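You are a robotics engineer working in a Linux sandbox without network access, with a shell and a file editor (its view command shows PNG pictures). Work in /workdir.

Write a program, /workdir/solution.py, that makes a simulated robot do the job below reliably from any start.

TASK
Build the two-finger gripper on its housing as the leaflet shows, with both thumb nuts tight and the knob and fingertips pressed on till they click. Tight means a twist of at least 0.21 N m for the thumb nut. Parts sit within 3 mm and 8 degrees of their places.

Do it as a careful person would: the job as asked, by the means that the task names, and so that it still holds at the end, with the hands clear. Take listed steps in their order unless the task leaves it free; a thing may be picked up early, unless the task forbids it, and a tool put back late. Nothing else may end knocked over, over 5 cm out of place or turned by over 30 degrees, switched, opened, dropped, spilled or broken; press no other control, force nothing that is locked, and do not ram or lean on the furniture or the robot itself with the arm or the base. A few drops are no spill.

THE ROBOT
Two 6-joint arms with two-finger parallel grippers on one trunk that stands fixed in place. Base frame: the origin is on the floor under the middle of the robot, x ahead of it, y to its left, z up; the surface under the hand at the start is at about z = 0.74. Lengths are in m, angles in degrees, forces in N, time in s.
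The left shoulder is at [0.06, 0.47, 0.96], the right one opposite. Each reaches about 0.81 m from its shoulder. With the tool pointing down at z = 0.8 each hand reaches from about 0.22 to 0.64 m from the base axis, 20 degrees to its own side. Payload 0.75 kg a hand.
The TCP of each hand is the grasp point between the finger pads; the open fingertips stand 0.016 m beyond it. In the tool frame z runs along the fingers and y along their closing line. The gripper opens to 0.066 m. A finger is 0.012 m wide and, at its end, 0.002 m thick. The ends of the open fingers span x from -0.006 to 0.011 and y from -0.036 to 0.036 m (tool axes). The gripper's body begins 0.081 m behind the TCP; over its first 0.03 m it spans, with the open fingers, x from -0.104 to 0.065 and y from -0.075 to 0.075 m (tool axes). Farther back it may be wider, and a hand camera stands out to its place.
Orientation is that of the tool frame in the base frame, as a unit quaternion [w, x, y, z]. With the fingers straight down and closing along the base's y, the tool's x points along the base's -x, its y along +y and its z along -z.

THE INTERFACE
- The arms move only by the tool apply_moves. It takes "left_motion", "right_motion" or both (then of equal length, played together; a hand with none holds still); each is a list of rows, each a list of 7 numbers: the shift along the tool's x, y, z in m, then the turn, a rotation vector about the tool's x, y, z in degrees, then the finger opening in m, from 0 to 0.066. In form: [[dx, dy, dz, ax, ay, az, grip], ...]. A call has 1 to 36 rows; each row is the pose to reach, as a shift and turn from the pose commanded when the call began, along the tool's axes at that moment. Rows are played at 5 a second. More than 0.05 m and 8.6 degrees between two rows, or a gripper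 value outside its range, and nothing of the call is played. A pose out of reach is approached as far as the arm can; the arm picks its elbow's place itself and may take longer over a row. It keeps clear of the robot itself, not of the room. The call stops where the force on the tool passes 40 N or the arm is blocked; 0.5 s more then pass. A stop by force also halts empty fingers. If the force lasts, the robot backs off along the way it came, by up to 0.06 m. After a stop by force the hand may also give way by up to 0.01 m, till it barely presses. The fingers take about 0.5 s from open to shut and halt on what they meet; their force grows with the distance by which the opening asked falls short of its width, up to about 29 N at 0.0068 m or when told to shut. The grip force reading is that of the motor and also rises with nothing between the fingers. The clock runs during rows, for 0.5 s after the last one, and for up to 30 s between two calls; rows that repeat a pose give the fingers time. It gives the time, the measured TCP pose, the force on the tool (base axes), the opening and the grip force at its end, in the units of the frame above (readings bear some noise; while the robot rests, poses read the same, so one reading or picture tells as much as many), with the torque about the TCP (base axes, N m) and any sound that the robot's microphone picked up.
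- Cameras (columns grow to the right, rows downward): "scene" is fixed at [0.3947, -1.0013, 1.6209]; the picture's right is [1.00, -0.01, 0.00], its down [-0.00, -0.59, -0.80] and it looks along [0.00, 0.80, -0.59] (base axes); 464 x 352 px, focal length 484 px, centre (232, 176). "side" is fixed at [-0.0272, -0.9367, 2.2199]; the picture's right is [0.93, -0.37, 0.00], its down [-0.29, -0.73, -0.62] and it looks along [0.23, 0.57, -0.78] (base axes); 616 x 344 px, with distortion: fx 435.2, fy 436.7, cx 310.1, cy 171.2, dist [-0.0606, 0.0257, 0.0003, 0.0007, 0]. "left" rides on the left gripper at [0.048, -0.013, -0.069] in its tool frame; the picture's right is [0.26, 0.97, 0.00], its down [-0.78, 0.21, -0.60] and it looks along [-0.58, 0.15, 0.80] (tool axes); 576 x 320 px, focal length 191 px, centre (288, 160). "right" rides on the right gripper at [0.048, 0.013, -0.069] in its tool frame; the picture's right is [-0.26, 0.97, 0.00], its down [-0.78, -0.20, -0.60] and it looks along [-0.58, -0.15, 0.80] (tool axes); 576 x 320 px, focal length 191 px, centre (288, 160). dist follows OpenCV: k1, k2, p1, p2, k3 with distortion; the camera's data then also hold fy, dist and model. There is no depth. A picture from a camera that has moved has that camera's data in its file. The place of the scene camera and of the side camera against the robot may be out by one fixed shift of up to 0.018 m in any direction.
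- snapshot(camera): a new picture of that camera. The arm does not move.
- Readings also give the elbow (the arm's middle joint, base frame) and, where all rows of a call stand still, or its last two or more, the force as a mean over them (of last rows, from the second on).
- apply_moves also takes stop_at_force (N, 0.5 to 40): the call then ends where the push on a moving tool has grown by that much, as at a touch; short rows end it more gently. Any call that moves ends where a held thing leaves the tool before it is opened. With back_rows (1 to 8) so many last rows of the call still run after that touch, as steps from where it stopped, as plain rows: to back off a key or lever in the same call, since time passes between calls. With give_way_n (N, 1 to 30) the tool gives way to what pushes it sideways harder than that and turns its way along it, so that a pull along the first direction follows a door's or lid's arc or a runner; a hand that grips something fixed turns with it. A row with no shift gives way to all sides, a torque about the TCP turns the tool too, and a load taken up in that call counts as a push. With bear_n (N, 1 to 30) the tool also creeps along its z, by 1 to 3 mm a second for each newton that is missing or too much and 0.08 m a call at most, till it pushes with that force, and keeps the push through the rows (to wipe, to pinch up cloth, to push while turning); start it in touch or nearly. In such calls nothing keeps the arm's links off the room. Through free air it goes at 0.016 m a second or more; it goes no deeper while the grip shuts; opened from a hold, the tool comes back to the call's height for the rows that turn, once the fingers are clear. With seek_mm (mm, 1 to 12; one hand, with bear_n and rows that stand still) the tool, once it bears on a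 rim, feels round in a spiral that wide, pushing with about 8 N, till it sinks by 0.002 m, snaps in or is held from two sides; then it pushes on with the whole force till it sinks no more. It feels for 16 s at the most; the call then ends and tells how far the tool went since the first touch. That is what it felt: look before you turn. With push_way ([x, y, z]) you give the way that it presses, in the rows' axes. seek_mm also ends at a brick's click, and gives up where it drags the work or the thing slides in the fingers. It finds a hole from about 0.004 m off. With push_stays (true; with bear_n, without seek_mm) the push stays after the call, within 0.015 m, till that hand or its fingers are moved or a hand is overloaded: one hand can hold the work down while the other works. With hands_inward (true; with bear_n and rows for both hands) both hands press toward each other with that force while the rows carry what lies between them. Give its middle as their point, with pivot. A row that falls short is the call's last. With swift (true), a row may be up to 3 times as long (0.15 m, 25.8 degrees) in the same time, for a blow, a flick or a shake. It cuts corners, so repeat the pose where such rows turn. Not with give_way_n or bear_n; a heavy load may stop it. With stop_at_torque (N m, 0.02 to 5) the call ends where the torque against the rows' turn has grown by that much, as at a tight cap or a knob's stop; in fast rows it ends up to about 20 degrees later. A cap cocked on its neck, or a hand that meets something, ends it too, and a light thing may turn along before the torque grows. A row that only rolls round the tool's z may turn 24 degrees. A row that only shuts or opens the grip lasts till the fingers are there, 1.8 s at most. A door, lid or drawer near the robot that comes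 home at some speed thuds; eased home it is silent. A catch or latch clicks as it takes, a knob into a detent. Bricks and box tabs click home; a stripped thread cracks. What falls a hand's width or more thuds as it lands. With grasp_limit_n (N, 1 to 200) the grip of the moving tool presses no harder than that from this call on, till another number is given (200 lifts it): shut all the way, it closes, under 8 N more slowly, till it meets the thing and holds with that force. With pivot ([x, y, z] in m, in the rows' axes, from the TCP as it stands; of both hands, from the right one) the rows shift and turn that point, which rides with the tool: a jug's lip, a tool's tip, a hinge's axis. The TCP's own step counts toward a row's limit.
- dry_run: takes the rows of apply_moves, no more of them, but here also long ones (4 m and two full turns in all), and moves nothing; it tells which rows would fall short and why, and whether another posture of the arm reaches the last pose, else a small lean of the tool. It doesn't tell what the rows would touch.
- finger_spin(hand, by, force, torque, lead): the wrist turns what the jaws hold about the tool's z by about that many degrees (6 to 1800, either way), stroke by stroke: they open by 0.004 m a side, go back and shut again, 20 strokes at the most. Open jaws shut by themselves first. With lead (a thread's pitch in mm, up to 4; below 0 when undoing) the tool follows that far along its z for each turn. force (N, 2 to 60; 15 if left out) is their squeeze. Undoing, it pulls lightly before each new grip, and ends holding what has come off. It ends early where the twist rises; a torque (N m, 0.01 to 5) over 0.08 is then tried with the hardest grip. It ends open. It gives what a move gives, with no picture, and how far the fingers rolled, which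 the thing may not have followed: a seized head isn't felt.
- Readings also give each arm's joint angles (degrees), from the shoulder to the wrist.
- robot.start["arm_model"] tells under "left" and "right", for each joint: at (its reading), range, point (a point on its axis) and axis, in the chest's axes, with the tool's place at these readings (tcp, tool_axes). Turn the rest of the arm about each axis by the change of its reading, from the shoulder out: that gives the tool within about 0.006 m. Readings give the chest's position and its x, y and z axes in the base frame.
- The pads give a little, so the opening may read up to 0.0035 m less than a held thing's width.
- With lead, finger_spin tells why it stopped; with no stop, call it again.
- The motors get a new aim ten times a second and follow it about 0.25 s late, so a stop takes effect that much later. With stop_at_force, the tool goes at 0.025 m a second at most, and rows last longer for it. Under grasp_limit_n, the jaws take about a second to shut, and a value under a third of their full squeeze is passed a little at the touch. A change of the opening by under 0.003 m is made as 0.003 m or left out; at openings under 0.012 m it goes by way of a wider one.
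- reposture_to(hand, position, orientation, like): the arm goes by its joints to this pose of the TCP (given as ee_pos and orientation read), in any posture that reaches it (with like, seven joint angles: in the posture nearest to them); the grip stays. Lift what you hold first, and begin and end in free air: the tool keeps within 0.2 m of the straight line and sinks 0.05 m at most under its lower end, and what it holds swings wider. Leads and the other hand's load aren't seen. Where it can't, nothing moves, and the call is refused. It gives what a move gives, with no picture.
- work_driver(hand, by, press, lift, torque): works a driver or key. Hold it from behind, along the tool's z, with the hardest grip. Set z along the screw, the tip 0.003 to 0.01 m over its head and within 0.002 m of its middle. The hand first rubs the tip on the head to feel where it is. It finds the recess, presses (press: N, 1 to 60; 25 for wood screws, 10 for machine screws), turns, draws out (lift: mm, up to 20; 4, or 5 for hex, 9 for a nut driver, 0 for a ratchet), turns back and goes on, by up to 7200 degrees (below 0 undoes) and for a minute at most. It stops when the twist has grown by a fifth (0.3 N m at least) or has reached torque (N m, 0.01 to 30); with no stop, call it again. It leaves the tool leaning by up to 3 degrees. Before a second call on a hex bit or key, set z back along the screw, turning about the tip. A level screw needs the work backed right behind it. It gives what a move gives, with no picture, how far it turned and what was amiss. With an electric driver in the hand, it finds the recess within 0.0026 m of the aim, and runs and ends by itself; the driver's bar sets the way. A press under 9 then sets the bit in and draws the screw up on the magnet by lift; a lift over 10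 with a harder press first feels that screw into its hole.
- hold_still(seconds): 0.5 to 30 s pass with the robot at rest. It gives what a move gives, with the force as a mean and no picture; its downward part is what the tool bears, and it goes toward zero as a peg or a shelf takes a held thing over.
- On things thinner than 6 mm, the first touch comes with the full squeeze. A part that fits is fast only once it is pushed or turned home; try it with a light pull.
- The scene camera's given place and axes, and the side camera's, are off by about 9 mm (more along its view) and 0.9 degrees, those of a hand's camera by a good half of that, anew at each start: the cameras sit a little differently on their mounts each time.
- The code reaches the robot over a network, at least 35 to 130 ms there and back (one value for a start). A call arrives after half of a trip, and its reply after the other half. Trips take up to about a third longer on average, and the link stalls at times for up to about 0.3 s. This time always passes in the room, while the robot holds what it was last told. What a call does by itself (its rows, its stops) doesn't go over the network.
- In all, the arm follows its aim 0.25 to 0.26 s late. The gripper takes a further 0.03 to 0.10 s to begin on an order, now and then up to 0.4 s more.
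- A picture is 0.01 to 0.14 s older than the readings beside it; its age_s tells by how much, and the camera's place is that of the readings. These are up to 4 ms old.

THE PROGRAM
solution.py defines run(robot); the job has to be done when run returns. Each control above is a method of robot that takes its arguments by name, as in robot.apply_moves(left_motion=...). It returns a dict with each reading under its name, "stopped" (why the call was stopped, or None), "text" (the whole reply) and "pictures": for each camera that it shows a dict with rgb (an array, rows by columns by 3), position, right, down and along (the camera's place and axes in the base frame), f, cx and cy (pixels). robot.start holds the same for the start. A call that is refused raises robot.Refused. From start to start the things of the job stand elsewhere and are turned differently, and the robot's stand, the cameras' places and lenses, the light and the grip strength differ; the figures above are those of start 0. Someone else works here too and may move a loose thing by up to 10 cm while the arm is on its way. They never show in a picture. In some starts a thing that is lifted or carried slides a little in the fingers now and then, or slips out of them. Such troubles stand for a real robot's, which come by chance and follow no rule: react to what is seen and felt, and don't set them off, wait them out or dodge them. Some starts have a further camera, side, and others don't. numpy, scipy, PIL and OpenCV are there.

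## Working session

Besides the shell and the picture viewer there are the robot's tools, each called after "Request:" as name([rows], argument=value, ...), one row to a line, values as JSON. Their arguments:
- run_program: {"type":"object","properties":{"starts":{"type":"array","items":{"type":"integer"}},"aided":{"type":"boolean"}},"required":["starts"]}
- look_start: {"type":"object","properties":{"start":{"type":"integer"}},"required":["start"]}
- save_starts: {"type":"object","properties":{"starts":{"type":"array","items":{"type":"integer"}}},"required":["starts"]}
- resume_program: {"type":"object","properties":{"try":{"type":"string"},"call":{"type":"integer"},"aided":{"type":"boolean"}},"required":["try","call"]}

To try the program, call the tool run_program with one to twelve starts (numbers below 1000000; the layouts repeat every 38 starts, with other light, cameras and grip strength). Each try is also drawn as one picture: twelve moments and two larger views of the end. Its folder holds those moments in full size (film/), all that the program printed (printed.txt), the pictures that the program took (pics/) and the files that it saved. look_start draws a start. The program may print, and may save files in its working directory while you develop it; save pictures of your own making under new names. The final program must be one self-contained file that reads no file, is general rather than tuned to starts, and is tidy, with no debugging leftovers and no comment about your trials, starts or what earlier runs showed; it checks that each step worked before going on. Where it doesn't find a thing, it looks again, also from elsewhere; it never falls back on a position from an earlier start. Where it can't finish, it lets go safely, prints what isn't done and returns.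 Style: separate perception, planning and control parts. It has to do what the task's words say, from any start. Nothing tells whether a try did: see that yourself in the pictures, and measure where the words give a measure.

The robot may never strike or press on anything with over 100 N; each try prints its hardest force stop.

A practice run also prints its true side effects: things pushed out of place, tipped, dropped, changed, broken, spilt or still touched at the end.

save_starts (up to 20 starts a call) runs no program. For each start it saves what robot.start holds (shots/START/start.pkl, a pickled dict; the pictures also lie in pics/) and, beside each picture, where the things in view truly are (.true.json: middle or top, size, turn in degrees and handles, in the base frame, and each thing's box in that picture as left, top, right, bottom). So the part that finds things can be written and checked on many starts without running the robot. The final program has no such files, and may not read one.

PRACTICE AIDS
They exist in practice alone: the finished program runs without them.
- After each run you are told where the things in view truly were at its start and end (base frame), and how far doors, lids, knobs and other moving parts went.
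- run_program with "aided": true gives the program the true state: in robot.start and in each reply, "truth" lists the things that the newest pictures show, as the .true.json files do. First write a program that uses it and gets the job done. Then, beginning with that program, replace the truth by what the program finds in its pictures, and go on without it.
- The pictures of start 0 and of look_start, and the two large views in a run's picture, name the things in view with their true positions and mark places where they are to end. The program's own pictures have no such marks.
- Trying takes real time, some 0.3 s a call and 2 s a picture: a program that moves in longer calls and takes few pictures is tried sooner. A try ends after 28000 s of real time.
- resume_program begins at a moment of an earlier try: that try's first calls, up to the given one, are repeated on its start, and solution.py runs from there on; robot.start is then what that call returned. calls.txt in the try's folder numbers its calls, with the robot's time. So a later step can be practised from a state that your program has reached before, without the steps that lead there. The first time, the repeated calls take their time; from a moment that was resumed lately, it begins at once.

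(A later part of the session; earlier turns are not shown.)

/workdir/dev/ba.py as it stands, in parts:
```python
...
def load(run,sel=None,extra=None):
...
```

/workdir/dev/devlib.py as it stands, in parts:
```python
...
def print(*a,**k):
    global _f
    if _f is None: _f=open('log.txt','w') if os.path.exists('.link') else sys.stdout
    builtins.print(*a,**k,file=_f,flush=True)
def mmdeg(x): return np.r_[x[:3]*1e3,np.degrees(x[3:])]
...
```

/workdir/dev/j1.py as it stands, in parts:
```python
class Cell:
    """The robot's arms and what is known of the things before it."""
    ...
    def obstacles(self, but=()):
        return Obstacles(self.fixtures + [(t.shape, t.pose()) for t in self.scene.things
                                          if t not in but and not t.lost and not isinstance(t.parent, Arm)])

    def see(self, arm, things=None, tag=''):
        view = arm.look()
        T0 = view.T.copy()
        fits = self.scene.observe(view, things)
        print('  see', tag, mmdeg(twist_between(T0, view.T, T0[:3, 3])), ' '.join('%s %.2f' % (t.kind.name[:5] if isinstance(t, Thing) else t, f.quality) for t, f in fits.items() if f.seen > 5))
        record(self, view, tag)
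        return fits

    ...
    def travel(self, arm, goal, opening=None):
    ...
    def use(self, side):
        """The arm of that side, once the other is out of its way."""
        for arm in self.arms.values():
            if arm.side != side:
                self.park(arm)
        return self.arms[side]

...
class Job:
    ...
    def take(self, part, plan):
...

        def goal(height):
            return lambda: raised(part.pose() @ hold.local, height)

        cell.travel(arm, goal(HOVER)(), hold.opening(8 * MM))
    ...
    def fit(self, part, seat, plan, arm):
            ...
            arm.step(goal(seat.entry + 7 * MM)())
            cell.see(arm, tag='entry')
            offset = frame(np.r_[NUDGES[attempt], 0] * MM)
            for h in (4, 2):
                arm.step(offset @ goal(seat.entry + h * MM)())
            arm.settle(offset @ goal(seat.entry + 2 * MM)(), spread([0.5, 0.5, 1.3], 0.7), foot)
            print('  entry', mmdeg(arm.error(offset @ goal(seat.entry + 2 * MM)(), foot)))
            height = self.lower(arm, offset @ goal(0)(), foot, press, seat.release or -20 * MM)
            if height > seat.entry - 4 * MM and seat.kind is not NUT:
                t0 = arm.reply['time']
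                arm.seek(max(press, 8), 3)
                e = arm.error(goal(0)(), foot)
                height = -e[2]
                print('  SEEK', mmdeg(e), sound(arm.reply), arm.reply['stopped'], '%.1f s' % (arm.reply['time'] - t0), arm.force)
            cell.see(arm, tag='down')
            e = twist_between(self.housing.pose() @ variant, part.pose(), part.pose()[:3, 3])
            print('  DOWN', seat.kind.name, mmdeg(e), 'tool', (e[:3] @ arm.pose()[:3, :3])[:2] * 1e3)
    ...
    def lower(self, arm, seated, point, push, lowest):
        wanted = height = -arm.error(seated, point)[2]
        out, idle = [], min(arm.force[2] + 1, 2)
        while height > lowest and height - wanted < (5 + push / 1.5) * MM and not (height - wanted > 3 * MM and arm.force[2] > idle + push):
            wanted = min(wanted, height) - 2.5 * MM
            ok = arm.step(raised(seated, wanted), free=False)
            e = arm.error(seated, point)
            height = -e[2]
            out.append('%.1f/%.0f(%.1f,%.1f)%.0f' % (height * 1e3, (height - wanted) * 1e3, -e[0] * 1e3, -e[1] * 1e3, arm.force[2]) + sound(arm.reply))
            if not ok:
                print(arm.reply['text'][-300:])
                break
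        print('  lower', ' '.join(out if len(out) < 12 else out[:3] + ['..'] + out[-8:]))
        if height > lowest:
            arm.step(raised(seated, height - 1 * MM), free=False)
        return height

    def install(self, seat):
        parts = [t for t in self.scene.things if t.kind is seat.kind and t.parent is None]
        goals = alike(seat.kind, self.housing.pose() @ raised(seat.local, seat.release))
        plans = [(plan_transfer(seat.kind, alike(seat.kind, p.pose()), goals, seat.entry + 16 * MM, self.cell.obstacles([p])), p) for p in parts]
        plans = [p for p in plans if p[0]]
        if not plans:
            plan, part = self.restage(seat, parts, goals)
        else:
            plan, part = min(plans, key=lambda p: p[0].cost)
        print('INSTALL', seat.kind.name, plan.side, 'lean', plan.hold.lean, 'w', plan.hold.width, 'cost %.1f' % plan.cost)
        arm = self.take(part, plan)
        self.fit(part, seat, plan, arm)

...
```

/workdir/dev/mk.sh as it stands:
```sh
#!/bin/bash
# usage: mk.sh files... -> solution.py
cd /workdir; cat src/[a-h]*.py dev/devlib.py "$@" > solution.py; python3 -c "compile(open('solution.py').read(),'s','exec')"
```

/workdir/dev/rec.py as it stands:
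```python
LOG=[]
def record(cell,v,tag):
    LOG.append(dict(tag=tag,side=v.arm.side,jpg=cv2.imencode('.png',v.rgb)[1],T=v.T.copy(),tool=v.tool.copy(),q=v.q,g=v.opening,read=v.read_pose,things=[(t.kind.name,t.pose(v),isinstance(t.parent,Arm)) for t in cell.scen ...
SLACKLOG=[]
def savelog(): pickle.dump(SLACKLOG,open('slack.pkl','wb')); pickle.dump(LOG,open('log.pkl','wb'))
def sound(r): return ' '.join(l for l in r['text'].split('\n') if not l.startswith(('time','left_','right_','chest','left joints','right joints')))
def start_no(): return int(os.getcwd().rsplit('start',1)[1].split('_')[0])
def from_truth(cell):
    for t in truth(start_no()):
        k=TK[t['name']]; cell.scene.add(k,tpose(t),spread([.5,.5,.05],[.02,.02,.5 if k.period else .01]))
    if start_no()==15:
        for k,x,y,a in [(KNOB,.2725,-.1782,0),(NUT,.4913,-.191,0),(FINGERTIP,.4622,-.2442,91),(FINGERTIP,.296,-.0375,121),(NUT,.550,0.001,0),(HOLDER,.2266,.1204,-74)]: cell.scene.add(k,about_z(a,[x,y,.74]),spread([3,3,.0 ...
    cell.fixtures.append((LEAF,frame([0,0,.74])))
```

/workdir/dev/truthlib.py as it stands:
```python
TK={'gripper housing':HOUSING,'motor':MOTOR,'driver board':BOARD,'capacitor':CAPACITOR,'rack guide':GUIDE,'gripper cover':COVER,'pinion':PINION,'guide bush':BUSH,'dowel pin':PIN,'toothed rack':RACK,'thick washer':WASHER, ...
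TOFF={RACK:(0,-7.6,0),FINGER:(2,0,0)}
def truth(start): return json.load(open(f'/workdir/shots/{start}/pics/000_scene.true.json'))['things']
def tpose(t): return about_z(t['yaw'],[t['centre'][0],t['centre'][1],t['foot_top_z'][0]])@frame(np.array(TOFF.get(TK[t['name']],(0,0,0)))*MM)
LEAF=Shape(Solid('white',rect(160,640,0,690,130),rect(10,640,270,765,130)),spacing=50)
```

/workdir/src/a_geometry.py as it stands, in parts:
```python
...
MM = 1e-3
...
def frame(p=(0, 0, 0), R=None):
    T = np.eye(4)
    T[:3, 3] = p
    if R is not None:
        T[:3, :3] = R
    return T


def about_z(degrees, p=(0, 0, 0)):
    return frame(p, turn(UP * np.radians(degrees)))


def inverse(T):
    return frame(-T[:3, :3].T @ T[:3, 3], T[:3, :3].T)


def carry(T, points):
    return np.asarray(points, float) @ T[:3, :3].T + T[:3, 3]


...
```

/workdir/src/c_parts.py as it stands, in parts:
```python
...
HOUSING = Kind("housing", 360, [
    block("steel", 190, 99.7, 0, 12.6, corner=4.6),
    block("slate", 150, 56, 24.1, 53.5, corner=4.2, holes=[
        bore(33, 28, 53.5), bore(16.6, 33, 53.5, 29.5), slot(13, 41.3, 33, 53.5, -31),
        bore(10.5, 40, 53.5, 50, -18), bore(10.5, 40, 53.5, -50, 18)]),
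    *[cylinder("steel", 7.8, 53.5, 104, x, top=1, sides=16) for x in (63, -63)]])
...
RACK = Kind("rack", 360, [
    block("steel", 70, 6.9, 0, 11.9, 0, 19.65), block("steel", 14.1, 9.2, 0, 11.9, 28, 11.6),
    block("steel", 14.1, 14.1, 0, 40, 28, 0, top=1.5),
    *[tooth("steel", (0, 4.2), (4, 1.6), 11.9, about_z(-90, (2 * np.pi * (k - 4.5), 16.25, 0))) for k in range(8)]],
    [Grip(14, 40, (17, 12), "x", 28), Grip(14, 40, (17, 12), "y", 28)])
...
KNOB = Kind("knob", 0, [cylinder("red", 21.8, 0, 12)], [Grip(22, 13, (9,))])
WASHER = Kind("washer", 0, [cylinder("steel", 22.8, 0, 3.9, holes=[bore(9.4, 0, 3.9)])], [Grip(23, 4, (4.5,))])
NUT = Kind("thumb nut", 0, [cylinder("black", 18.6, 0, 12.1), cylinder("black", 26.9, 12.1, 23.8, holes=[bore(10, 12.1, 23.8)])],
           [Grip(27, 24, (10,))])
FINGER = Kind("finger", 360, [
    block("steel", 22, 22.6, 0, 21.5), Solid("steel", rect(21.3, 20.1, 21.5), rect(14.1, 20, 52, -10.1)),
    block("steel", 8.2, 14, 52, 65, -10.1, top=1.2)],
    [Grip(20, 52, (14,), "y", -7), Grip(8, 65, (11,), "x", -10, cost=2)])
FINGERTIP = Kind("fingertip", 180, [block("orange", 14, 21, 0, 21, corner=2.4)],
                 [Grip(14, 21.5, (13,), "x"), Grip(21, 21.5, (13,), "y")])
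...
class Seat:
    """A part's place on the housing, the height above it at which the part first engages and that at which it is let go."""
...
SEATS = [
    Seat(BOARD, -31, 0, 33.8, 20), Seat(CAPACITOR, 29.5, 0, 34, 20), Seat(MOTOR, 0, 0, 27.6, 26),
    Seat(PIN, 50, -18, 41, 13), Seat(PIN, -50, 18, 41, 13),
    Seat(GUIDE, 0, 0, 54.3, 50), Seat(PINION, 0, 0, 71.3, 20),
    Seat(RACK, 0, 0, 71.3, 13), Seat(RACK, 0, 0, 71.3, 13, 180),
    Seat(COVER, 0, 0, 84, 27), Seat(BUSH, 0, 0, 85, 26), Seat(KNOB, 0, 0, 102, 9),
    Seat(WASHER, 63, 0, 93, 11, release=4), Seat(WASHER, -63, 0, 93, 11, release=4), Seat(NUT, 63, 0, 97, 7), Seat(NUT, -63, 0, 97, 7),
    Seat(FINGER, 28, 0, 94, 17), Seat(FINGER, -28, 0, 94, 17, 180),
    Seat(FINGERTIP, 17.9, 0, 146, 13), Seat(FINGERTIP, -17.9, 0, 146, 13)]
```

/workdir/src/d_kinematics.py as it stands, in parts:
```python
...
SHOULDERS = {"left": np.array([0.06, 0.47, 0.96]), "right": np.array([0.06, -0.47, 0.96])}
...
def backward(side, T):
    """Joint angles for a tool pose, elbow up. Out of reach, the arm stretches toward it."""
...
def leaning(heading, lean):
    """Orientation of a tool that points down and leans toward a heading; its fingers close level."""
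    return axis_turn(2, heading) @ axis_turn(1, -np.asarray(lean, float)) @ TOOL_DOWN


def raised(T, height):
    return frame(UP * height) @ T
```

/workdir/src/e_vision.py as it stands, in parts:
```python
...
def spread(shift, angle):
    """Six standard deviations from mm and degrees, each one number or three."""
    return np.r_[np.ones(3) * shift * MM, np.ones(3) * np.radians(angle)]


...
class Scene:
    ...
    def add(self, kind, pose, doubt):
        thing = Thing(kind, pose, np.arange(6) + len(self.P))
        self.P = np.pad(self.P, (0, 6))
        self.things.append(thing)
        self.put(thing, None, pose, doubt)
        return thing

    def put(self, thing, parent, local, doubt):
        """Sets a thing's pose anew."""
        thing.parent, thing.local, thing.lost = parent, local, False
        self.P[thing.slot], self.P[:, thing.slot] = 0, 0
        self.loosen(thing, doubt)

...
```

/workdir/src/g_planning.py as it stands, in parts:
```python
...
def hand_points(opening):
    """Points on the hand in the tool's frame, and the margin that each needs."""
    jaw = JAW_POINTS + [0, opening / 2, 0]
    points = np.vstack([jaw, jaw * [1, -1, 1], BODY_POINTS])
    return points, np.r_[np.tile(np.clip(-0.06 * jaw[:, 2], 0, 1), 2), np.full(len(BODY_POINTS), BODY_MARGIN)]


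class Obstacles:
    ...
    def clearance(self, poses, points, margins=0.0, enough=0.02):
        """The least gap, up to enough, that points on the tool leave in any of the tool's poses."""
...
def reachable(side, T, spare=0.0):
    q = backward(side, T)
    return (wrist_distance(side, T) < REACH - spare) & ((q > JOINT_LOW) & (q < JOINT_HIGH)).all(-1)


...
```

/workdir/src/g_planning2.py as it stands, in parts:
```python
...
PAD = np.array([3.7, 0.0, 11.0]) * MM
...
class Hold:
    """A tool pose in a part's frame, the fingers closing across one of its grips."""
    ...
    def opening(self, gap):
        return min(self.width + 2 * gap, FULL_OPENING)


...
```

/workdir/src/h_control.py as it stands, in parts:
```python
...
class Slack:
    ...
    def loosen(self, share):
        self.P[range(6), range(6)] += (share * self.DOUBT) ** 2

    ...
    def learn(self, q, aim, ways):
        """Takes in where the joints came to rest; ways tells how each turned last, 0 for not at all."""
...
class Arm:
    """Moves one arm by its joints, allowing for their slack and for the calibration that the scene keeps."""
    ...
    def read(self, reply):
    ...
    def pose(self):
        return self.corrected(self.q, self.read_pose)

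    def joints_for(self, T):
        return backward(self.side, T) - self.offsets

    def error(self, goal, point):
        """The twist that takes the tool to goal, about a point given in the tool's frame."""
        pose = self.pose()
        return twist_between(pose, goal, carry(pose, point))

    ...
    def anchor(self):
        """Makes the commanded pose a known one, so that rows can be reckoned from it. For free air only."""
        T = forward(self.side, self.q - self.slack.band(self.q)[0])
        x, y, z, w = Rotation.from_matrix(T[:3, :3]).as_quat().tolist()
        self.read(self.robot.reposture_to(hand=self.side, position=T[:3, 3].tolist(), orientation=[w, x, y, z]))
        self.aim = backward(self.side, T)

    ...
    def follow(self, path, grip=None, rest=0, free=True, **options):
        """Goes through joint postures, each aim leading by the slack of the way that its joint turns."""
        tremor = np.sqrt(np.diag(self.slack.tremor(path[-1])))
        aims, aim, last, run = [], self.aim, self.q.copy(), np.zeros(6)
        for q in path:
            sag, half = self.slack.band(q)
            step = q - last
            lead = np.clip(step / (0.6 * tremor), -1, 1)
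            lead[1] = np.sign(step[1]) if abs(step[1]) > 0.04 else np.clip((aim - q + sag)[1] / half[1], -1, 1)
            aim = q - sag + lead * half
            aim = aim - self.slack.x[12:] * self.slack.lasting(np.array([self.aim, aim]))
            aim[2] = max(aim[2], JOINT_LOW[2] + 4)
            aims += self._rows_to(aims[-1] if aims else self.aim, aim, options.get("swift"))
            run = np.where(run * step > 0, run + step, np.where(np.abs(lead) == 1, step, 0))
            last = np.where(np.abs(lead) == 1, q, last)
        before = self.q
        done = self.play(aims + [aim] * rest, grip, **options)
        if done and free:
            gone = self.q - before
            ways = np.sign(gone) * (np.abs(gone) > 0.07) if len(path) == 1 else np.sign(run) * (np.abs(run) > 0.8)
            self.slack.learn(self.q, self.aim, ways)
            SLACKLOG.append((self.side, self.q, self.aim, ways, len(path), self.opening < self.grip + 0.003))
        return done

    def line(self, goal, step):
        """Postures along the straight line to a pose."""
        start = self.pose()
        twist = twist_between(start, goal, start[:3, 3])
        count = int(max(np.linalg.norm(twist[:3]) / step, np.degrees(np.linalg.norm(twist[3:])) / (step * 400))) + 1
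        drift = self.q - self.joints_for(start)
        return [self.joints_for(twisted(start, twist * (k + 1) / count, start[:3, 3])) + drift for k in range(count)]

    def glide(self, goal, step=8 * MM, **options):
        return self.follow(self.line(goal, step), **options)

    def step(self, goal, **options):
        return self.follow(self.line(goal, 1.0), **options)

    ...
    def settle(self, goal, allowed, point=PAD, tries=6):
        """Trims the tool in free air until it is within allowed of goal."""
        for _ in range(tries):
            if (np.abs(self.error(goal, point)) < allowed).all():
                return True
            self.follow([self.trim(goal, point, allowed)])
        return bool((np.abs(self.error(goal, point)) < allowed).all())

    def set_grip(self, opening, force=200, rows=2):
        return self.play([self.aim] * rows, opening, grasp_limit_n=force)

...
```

View /workdir/v/m.png

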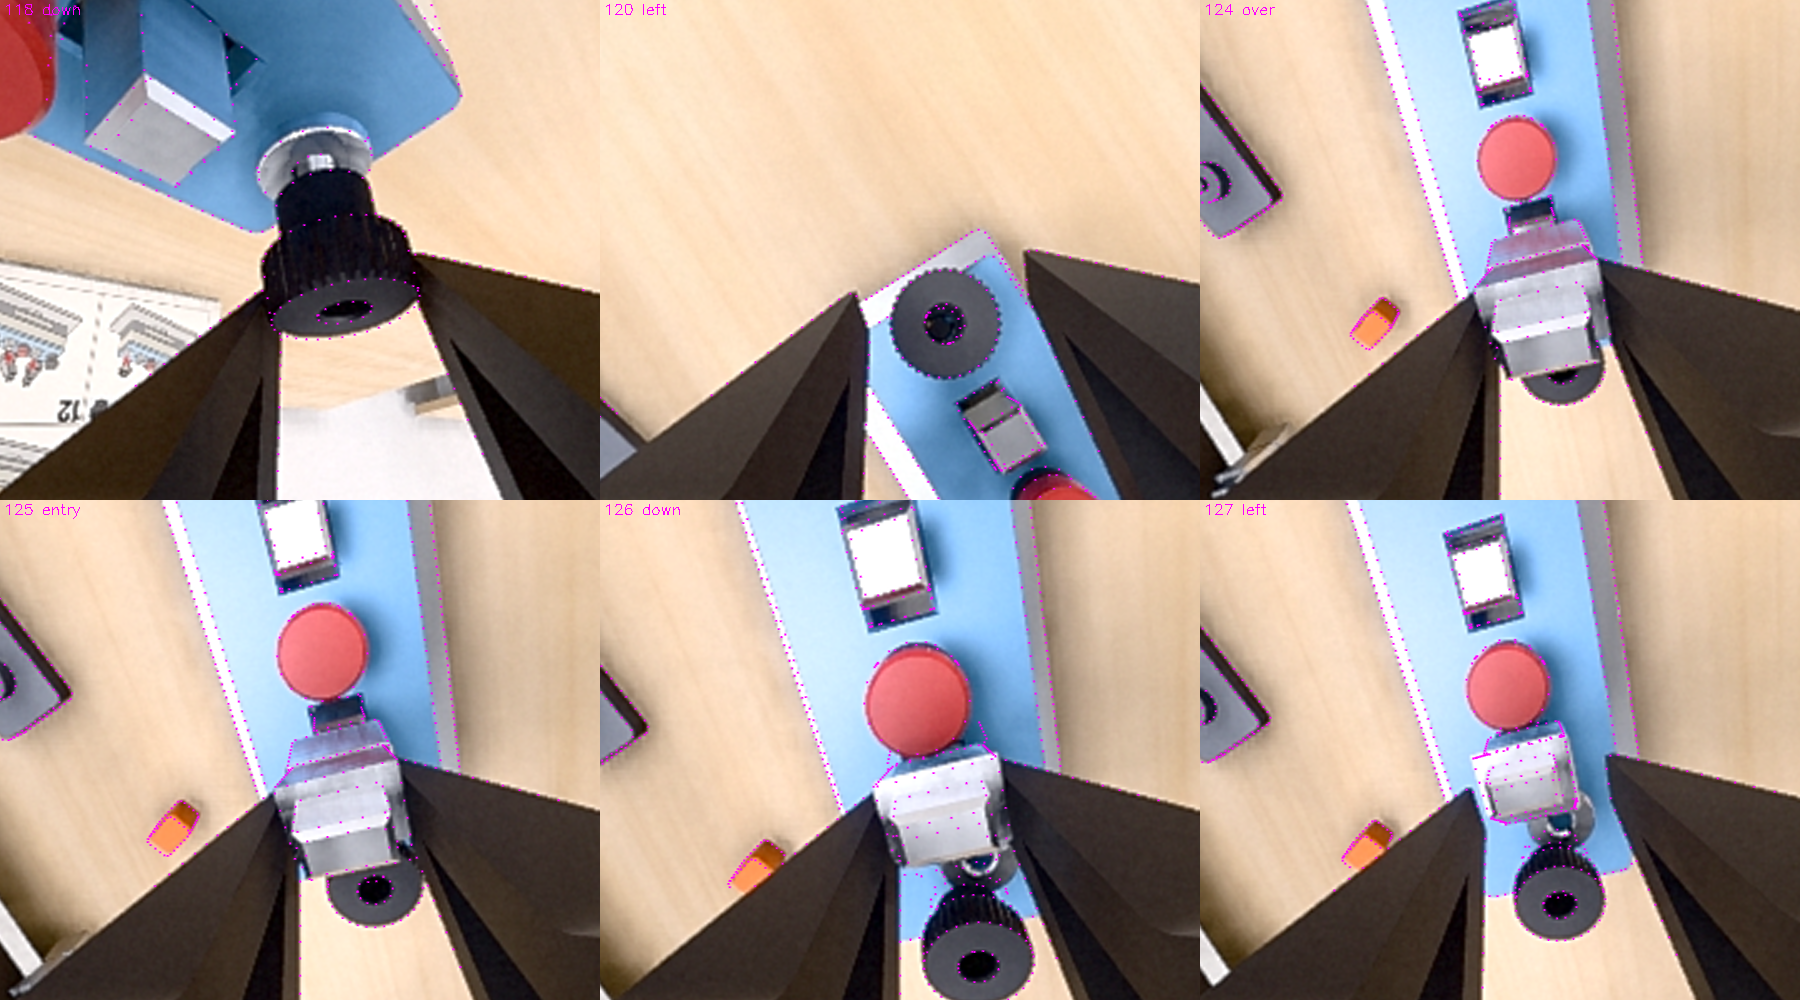

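```bash
cd /workdir && python3 - <<'E'
s=open('src/h_control.py').read()
old=s[s.index("        before = self.q\n        done = self.play(aims + [aim] * rest"):s.index("    def line(self")]
new='''        before = self.q
        done = self.play(aims + [aim] * rest, grip, **options)
        if done and free:
            gone = self.q - before if len(path) == 1 else run / 10
            self.slack.learn(self.q, self.aim, np.where((np.abs(lead) == 1) & (gone * lead > 0.07), lead, 0))
        return done

'''
s=s.replace(old,new)
open('src/h_control.py','w').write(s)

s=open('dev/rec.py').read()
s=s.replace("SLACKLOG=[]","""SLACKLOG=[]
_play=Arm.play
def play(self,aims,grip=None,**o):
    a0,q0=self.aim,self.q; r=_play(self,aims,grip,**o)
    SLACKLOG.append(dict(side=self.side,a0=a0,q0=q0,aims=np.array(aims),q=self.q,F=self.force,M=self.moment,g=self.opening,grip=self.grip,ok=r,o=o,t=self.reply['time'],x=self.slack.x.copy(),n=len(LOG))); return r
Arm.play=play
def from_log(cell,d,i):
    KN={k.name:k for k in globals().values() if isinstance(k,Kind)}; H=None
    for k,T,_ in pickle.load(open('/workdir/runs/%s/log.pkl'%d,'rb'))[i]['things']:
        k=KN[k]; t=cell.scene.add(k,T,spread([.7,.7,.05],[.02,.02,.5 if k.period else .01]))
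        if k is HOUSING: H=t
        elif T[2,3]>.766: cell.scene.put(t,H,inverse(H.pose())@T,spread(.3,[.2,.2,.3 if k.period else .01]))
    cell.fixtures.append((LEAF,frame([0,0,.74])))
""")
open('dev/rec.py','w').write(s)

s=open('dev/j1.py').read()
s=s.replace("""        def goal(height):
            return lambda: self.housing.pose() @ raised(variant, height) @ inverse(part.local)
""","""        under = {FINGER: RACK, FINGERTIP: FINGER}.get(seat.kind)
        base, nominal = self.housing, np.eye(4)
        if under:
            nominal = [s.local for s in SEATS if s.kind is under and carry(s.local, [0.028 * (under is RACK), 0, 0])[0] * seat.local[0, 3] > 0][0]
            base = min((t for t in self.scene.things if t.kind is under and t.parent), key=lambda t: np.abs(t.local - nominal).sum())
            self.scene.loosen(base, spread([1.5, 0.2, 0.1], 0.2))

        def goal(height):
            shift = np.r_[(inverse(self.housing.pose()) @ base.pose() @ inverse(nominal) @ variant)[:2, 3] - variant[:2, 3], 0]
            return lambda: self.housing.pose() @ frame(shift) @ raised(variant, height) @ inverse(part.local)
""")
s=s.replace("if height > seat.entry - 4 * MM and seat.kind is not NUT:","if height > seat.entry - 4 * MM and seat.kind not in (NUT, WASHER, FINGER, FINGERTIP):")
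s=s.replace("""            if not ok:
                print(arm.reply['text'][-300:])
""","""            if 'snap' in arm.reply['text']:
                break
            if not ok:
                print(arm.reply['text'][-300:])
""")
s=s.replace("arm.step(raised(seated, wanted), free=False)\n            e = arm","arm.step(raised(seated, wanted), free=False)\n            e = arm")
open('dev/j1.py','w').write(s)
s=open('src/c_parts.py').read()
s=s.replace("Seat(KNOB, 0, 0, 102, 9)","Seat(KNOB, 0, 0, 103, 8)").replace("63, 0, 93, 11, release=4","63, 0, 92.3, 12, release=4").replace("63, 0, 97, 7)","63, 0, 96.3, 8)").replace("0, 94, 17","0, 93, 18").replace("0, 146, 13","0, 145, 13")
open('src/c_parts.py','w').write(s)
E
cat > dev/r3.py <<'E'
def stroke_tools(nut,heads,lean):
    h=Hold(NUT.grips[0],0,lean,10); L=h.local@frame([PAD[0]*(lean==0),0,0])
    return np.array([nut@about_z(a)@L for a in heads]),h
def plan_strokes(side,nut,obstacles,leans=(0,8,15,22,29,36,43)):
    best=None
    for lean in leans:
        heads=np.arange(360,-361,-8.); T,h=stroke_tools(nut,heads,lean); q=backward(side,T)
        ok=reachable(side,T,0.004)&(np.abs(q[:,3])<70)&(np.abs(q[:,5])<160)
        pts=hand_points(h.opening(7*MM))
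        for k in np.flatnonzero(ok): ok[k]=obstacles.clearance(T[k],*pts,5*MM)>2*MM
        k=0
        while k<len(ok):
            j=k
            while j<len(ok) and ok[j]: j+=1
            if j>k+2:
                score=(heads[k]-heads[j-1])*(1 if lean==0 else .3)-lean*.3
                if not best or score>best[0]: best=score,lean,heads[k:j]
            k=j+1
    return best
def HOOK(job,arm,part,seat,goal):
    if seat.kind is not NUT: return
    cell=job.cell; nut=part.pose(); L=inverse(part.local)
    T=np.array([raised(nut,-2.5*MM)@about_z(-a)@L for a in np.arange(0,121,8)]); ok=reachable(arm.side,T,.002); T=T[:np.argmin(np.r_[ok,0])]
    arm.follow([arm.joints_for(t) for t in T],free=False); print('  first stroke',8*len(T)-8,arm.force,arm.moment,sound(arm.reply))
    arm.set_grip(.041); job.scene.put(part,job.housing,raised(seat.local,.006),spread([.2,.2,1],[.5,.5,.01]))
    def nutpose(): return job.housing.pose()@raised(seat.local,part.local[2,3]-seat.local[2,3])
    _,lean,heads=plan_strokes(arm.side,nutpose(),cell.obstacles([part]))
    if lean: m=len(heads)//2; heads=heads[max(m-6,0):m+7]
    print('  strokes',lean,heads[0],heads[-1])
    arm.glide(raised(arm.pose(),25*MM)); arm.anchor(); cell.travel(arm,raised(stroke_tools(nutpose(),heads[:1],lean)[0][0],25*MM)); cell.see(arm,tag='nut')
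    arm.glide(stroke_tools(nutpose(),heads[:1],lean)[0][0]); total=0; hard=0
    for k in range(40):
        job.scene.loosen(part,spread([.01,.01,.6],.01)); f=cell.see(arm,tag='stroke') if lean==0 or k%2==0 else f
        T,h=stroke_tools(nutpose(),heads,lean); arm.settle(T[0],spread([1,1,1.5],1),tries=3); e0=arm.error(T[0],PAD)
        arm.set_grip(0); M0=arm.moment; out=[]
        for part_ in np.array_split(T[1:],2):
            arm.follow([arm.joints_for(t) for t in part_],free=False); out.append('%s F%s M%s lag6 %.1f %s'%(mmdeg(arm.error(part_[-1],PAD))[[0,1,2,5]],arm.force,arm.moment,arm.aim[5]-arm.q[5],sound(arm.reply)))
        total+=heads[0]-heads[-1]
        print('  stroke',k,total,'z %.1f'%(part.local[2,3]*1e3),'q %.2f'%f[part].quality,mmdeg(e0)[:3],'M0',M0[2],'g %.1f'%(arm.opening*1e3),'\n      '+'\n      '.join(out))
        hard+=abs(arm.moment[2])>.2 and part.local[2,3]<.0975
        arm.set_grip(.041); print('      open M',arm.moment)
        if hard>=2 or total>2900: break
        arm.follow([arm.joints_for(t) for t in T[::-1][::2 if lean==0 else 1]],swift=True,rest=1)
def run(robot):
    robot.start['pictures']={s:robot.snapshot(camera=s)['pictures'][s] for s in SHOULDERS}
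    robot.start.update({k:v for k,v in robot.hold_still(seconds=.5).items() if k!='pictures'})
    cell=Cell(robot); from_log(cell,'020_start15',89); job=Job(cell); job.housing=[t for t in cell.scene.things if t.kind is HOUSING][0]
    try:
        for side in('right','left'):
            arm=cell.use(side); c=job.housing.pose()[:3,3]; s=SHOULDERS[side]; h=np.degrees(np.arctan2(*(c-s)[1::-1]))
            for dh,back,z in((0,.04,.96),(50,.03,.95),(-50,.03,.94)):
                R=leaning(h+dh,10); cell.travel(arm,frame(np.r_[c[:2],z]+back*R[:,0]*[1,1,0],R),.066); cell.see(arm,None,'cal')
        for seat in SEATS[12:]: job.install(seat)
    except Exception:
        import traceback; print(traceback.format_exc())
    savelog()
E
sed -i "s/        if not plans:/        if not plans or min(p[0].cost for p in plans) > 12:/" dev/j1.py
dev/mk.sh dev/truthlib.py dev/rec.py dev/j1.py dev/r3.py
```

```text
(no output)
```

Request:
resume_program(try="020_start15", call=468)

```text
start 15: the program ran to its end; ended at 1405 s after 634 calls; force stops 0; side effects: none; picture: runs/021_start15/film.png
truly, at the start (base frame, m): gripper housing middle [0.396, 0.038, 0.792], turned -90.0 degrees; motor middle [0.288, 0.251, 0.772], turned -118.0 degrees; driver board middle [0.36, 0.454, 0.756], turned -9.0 degrees; capacitor middle [0.199, 0.27, 0.756], turned -19.0 degrees; rack guide middle [0.333, 0.349, 0.755], turned -9.0 degrees; gripper cover middle [0.479, 0.238, 0.744], turned -98.0 degrees; pinion middle [0.395, 0.205, 0.76], turned 32.0 degrees; guide bush middle [0.494, 0.038, 0.748], turned 177.0 degrees; dowel pin middle [0.28, -0.113, 0.753], turned -48.0 degrees; toothed rack middle [0.251, -0.041, 0.76], turned 89.0 degrees; thick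 washer middle [0.233, 0.099, 0.766], turned -74.0 degrees; gripper finger middle [0.196, -0.106, 0.772], turned -82.0 degrees; dowel pin middle [0.315, 0.057, 0.753], turned 16.0 degrees; toothed rack middle [0.412, -0.12, 0.76], turned -154.0 degrees; thick washer middle [0.246, 0.055, 0.766], turned -74.0 degrees; gripper finger middle [0.561, -0.343, 0.772], turned 4.0 degrees
truly, at the end (base frame, m): gripper housing middle [0.423, 0.038, 0.792], turned -76.0 degrees; motor middle [0.423, 0.037, 0.799], turned -124.0 degrees; driver board middle [0.415, 0.067, 0.79], turned -76.0 degrees; capacitor middle [0.43, 0.009, 0.79], turned 59.0 degrees; rack guide middle [0.423, 0.037, 0.809], turned -76.0 degrees; gripper cover middle [0.423, 0.038, 0.828], turned -76.0 degrees; pinion middle [0.423, 0.037, 0.831], turned 37.0 degrees; guide bush middle [0.423, 0.037, 0.833], turned -174.0 degrees; dowel pin middle [0.429, 0.09, 0.794], turned 134.0 degrees; toothed rack middle [0.416, 0.032, 0.831], turned 104.0 degrees; thick washer middle [0.408, 0.099, 0.834], turned 58.0 degrees; gripper finger middle [0.394, 0.061, 0.865], turned 90.0 degrees; dowel pin middle [0.417, -0.015, 0.794], turned 44.0 degrees; toothed rack middle [0.43, 0.041, 0.831], turned -76.0 degrees; thick washer middle [0.438, -0.024, 0.834], turned -151.0 degrees; gripper finger middle [0.343, 0.008, 0.756], turned -72.0 degrees
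```

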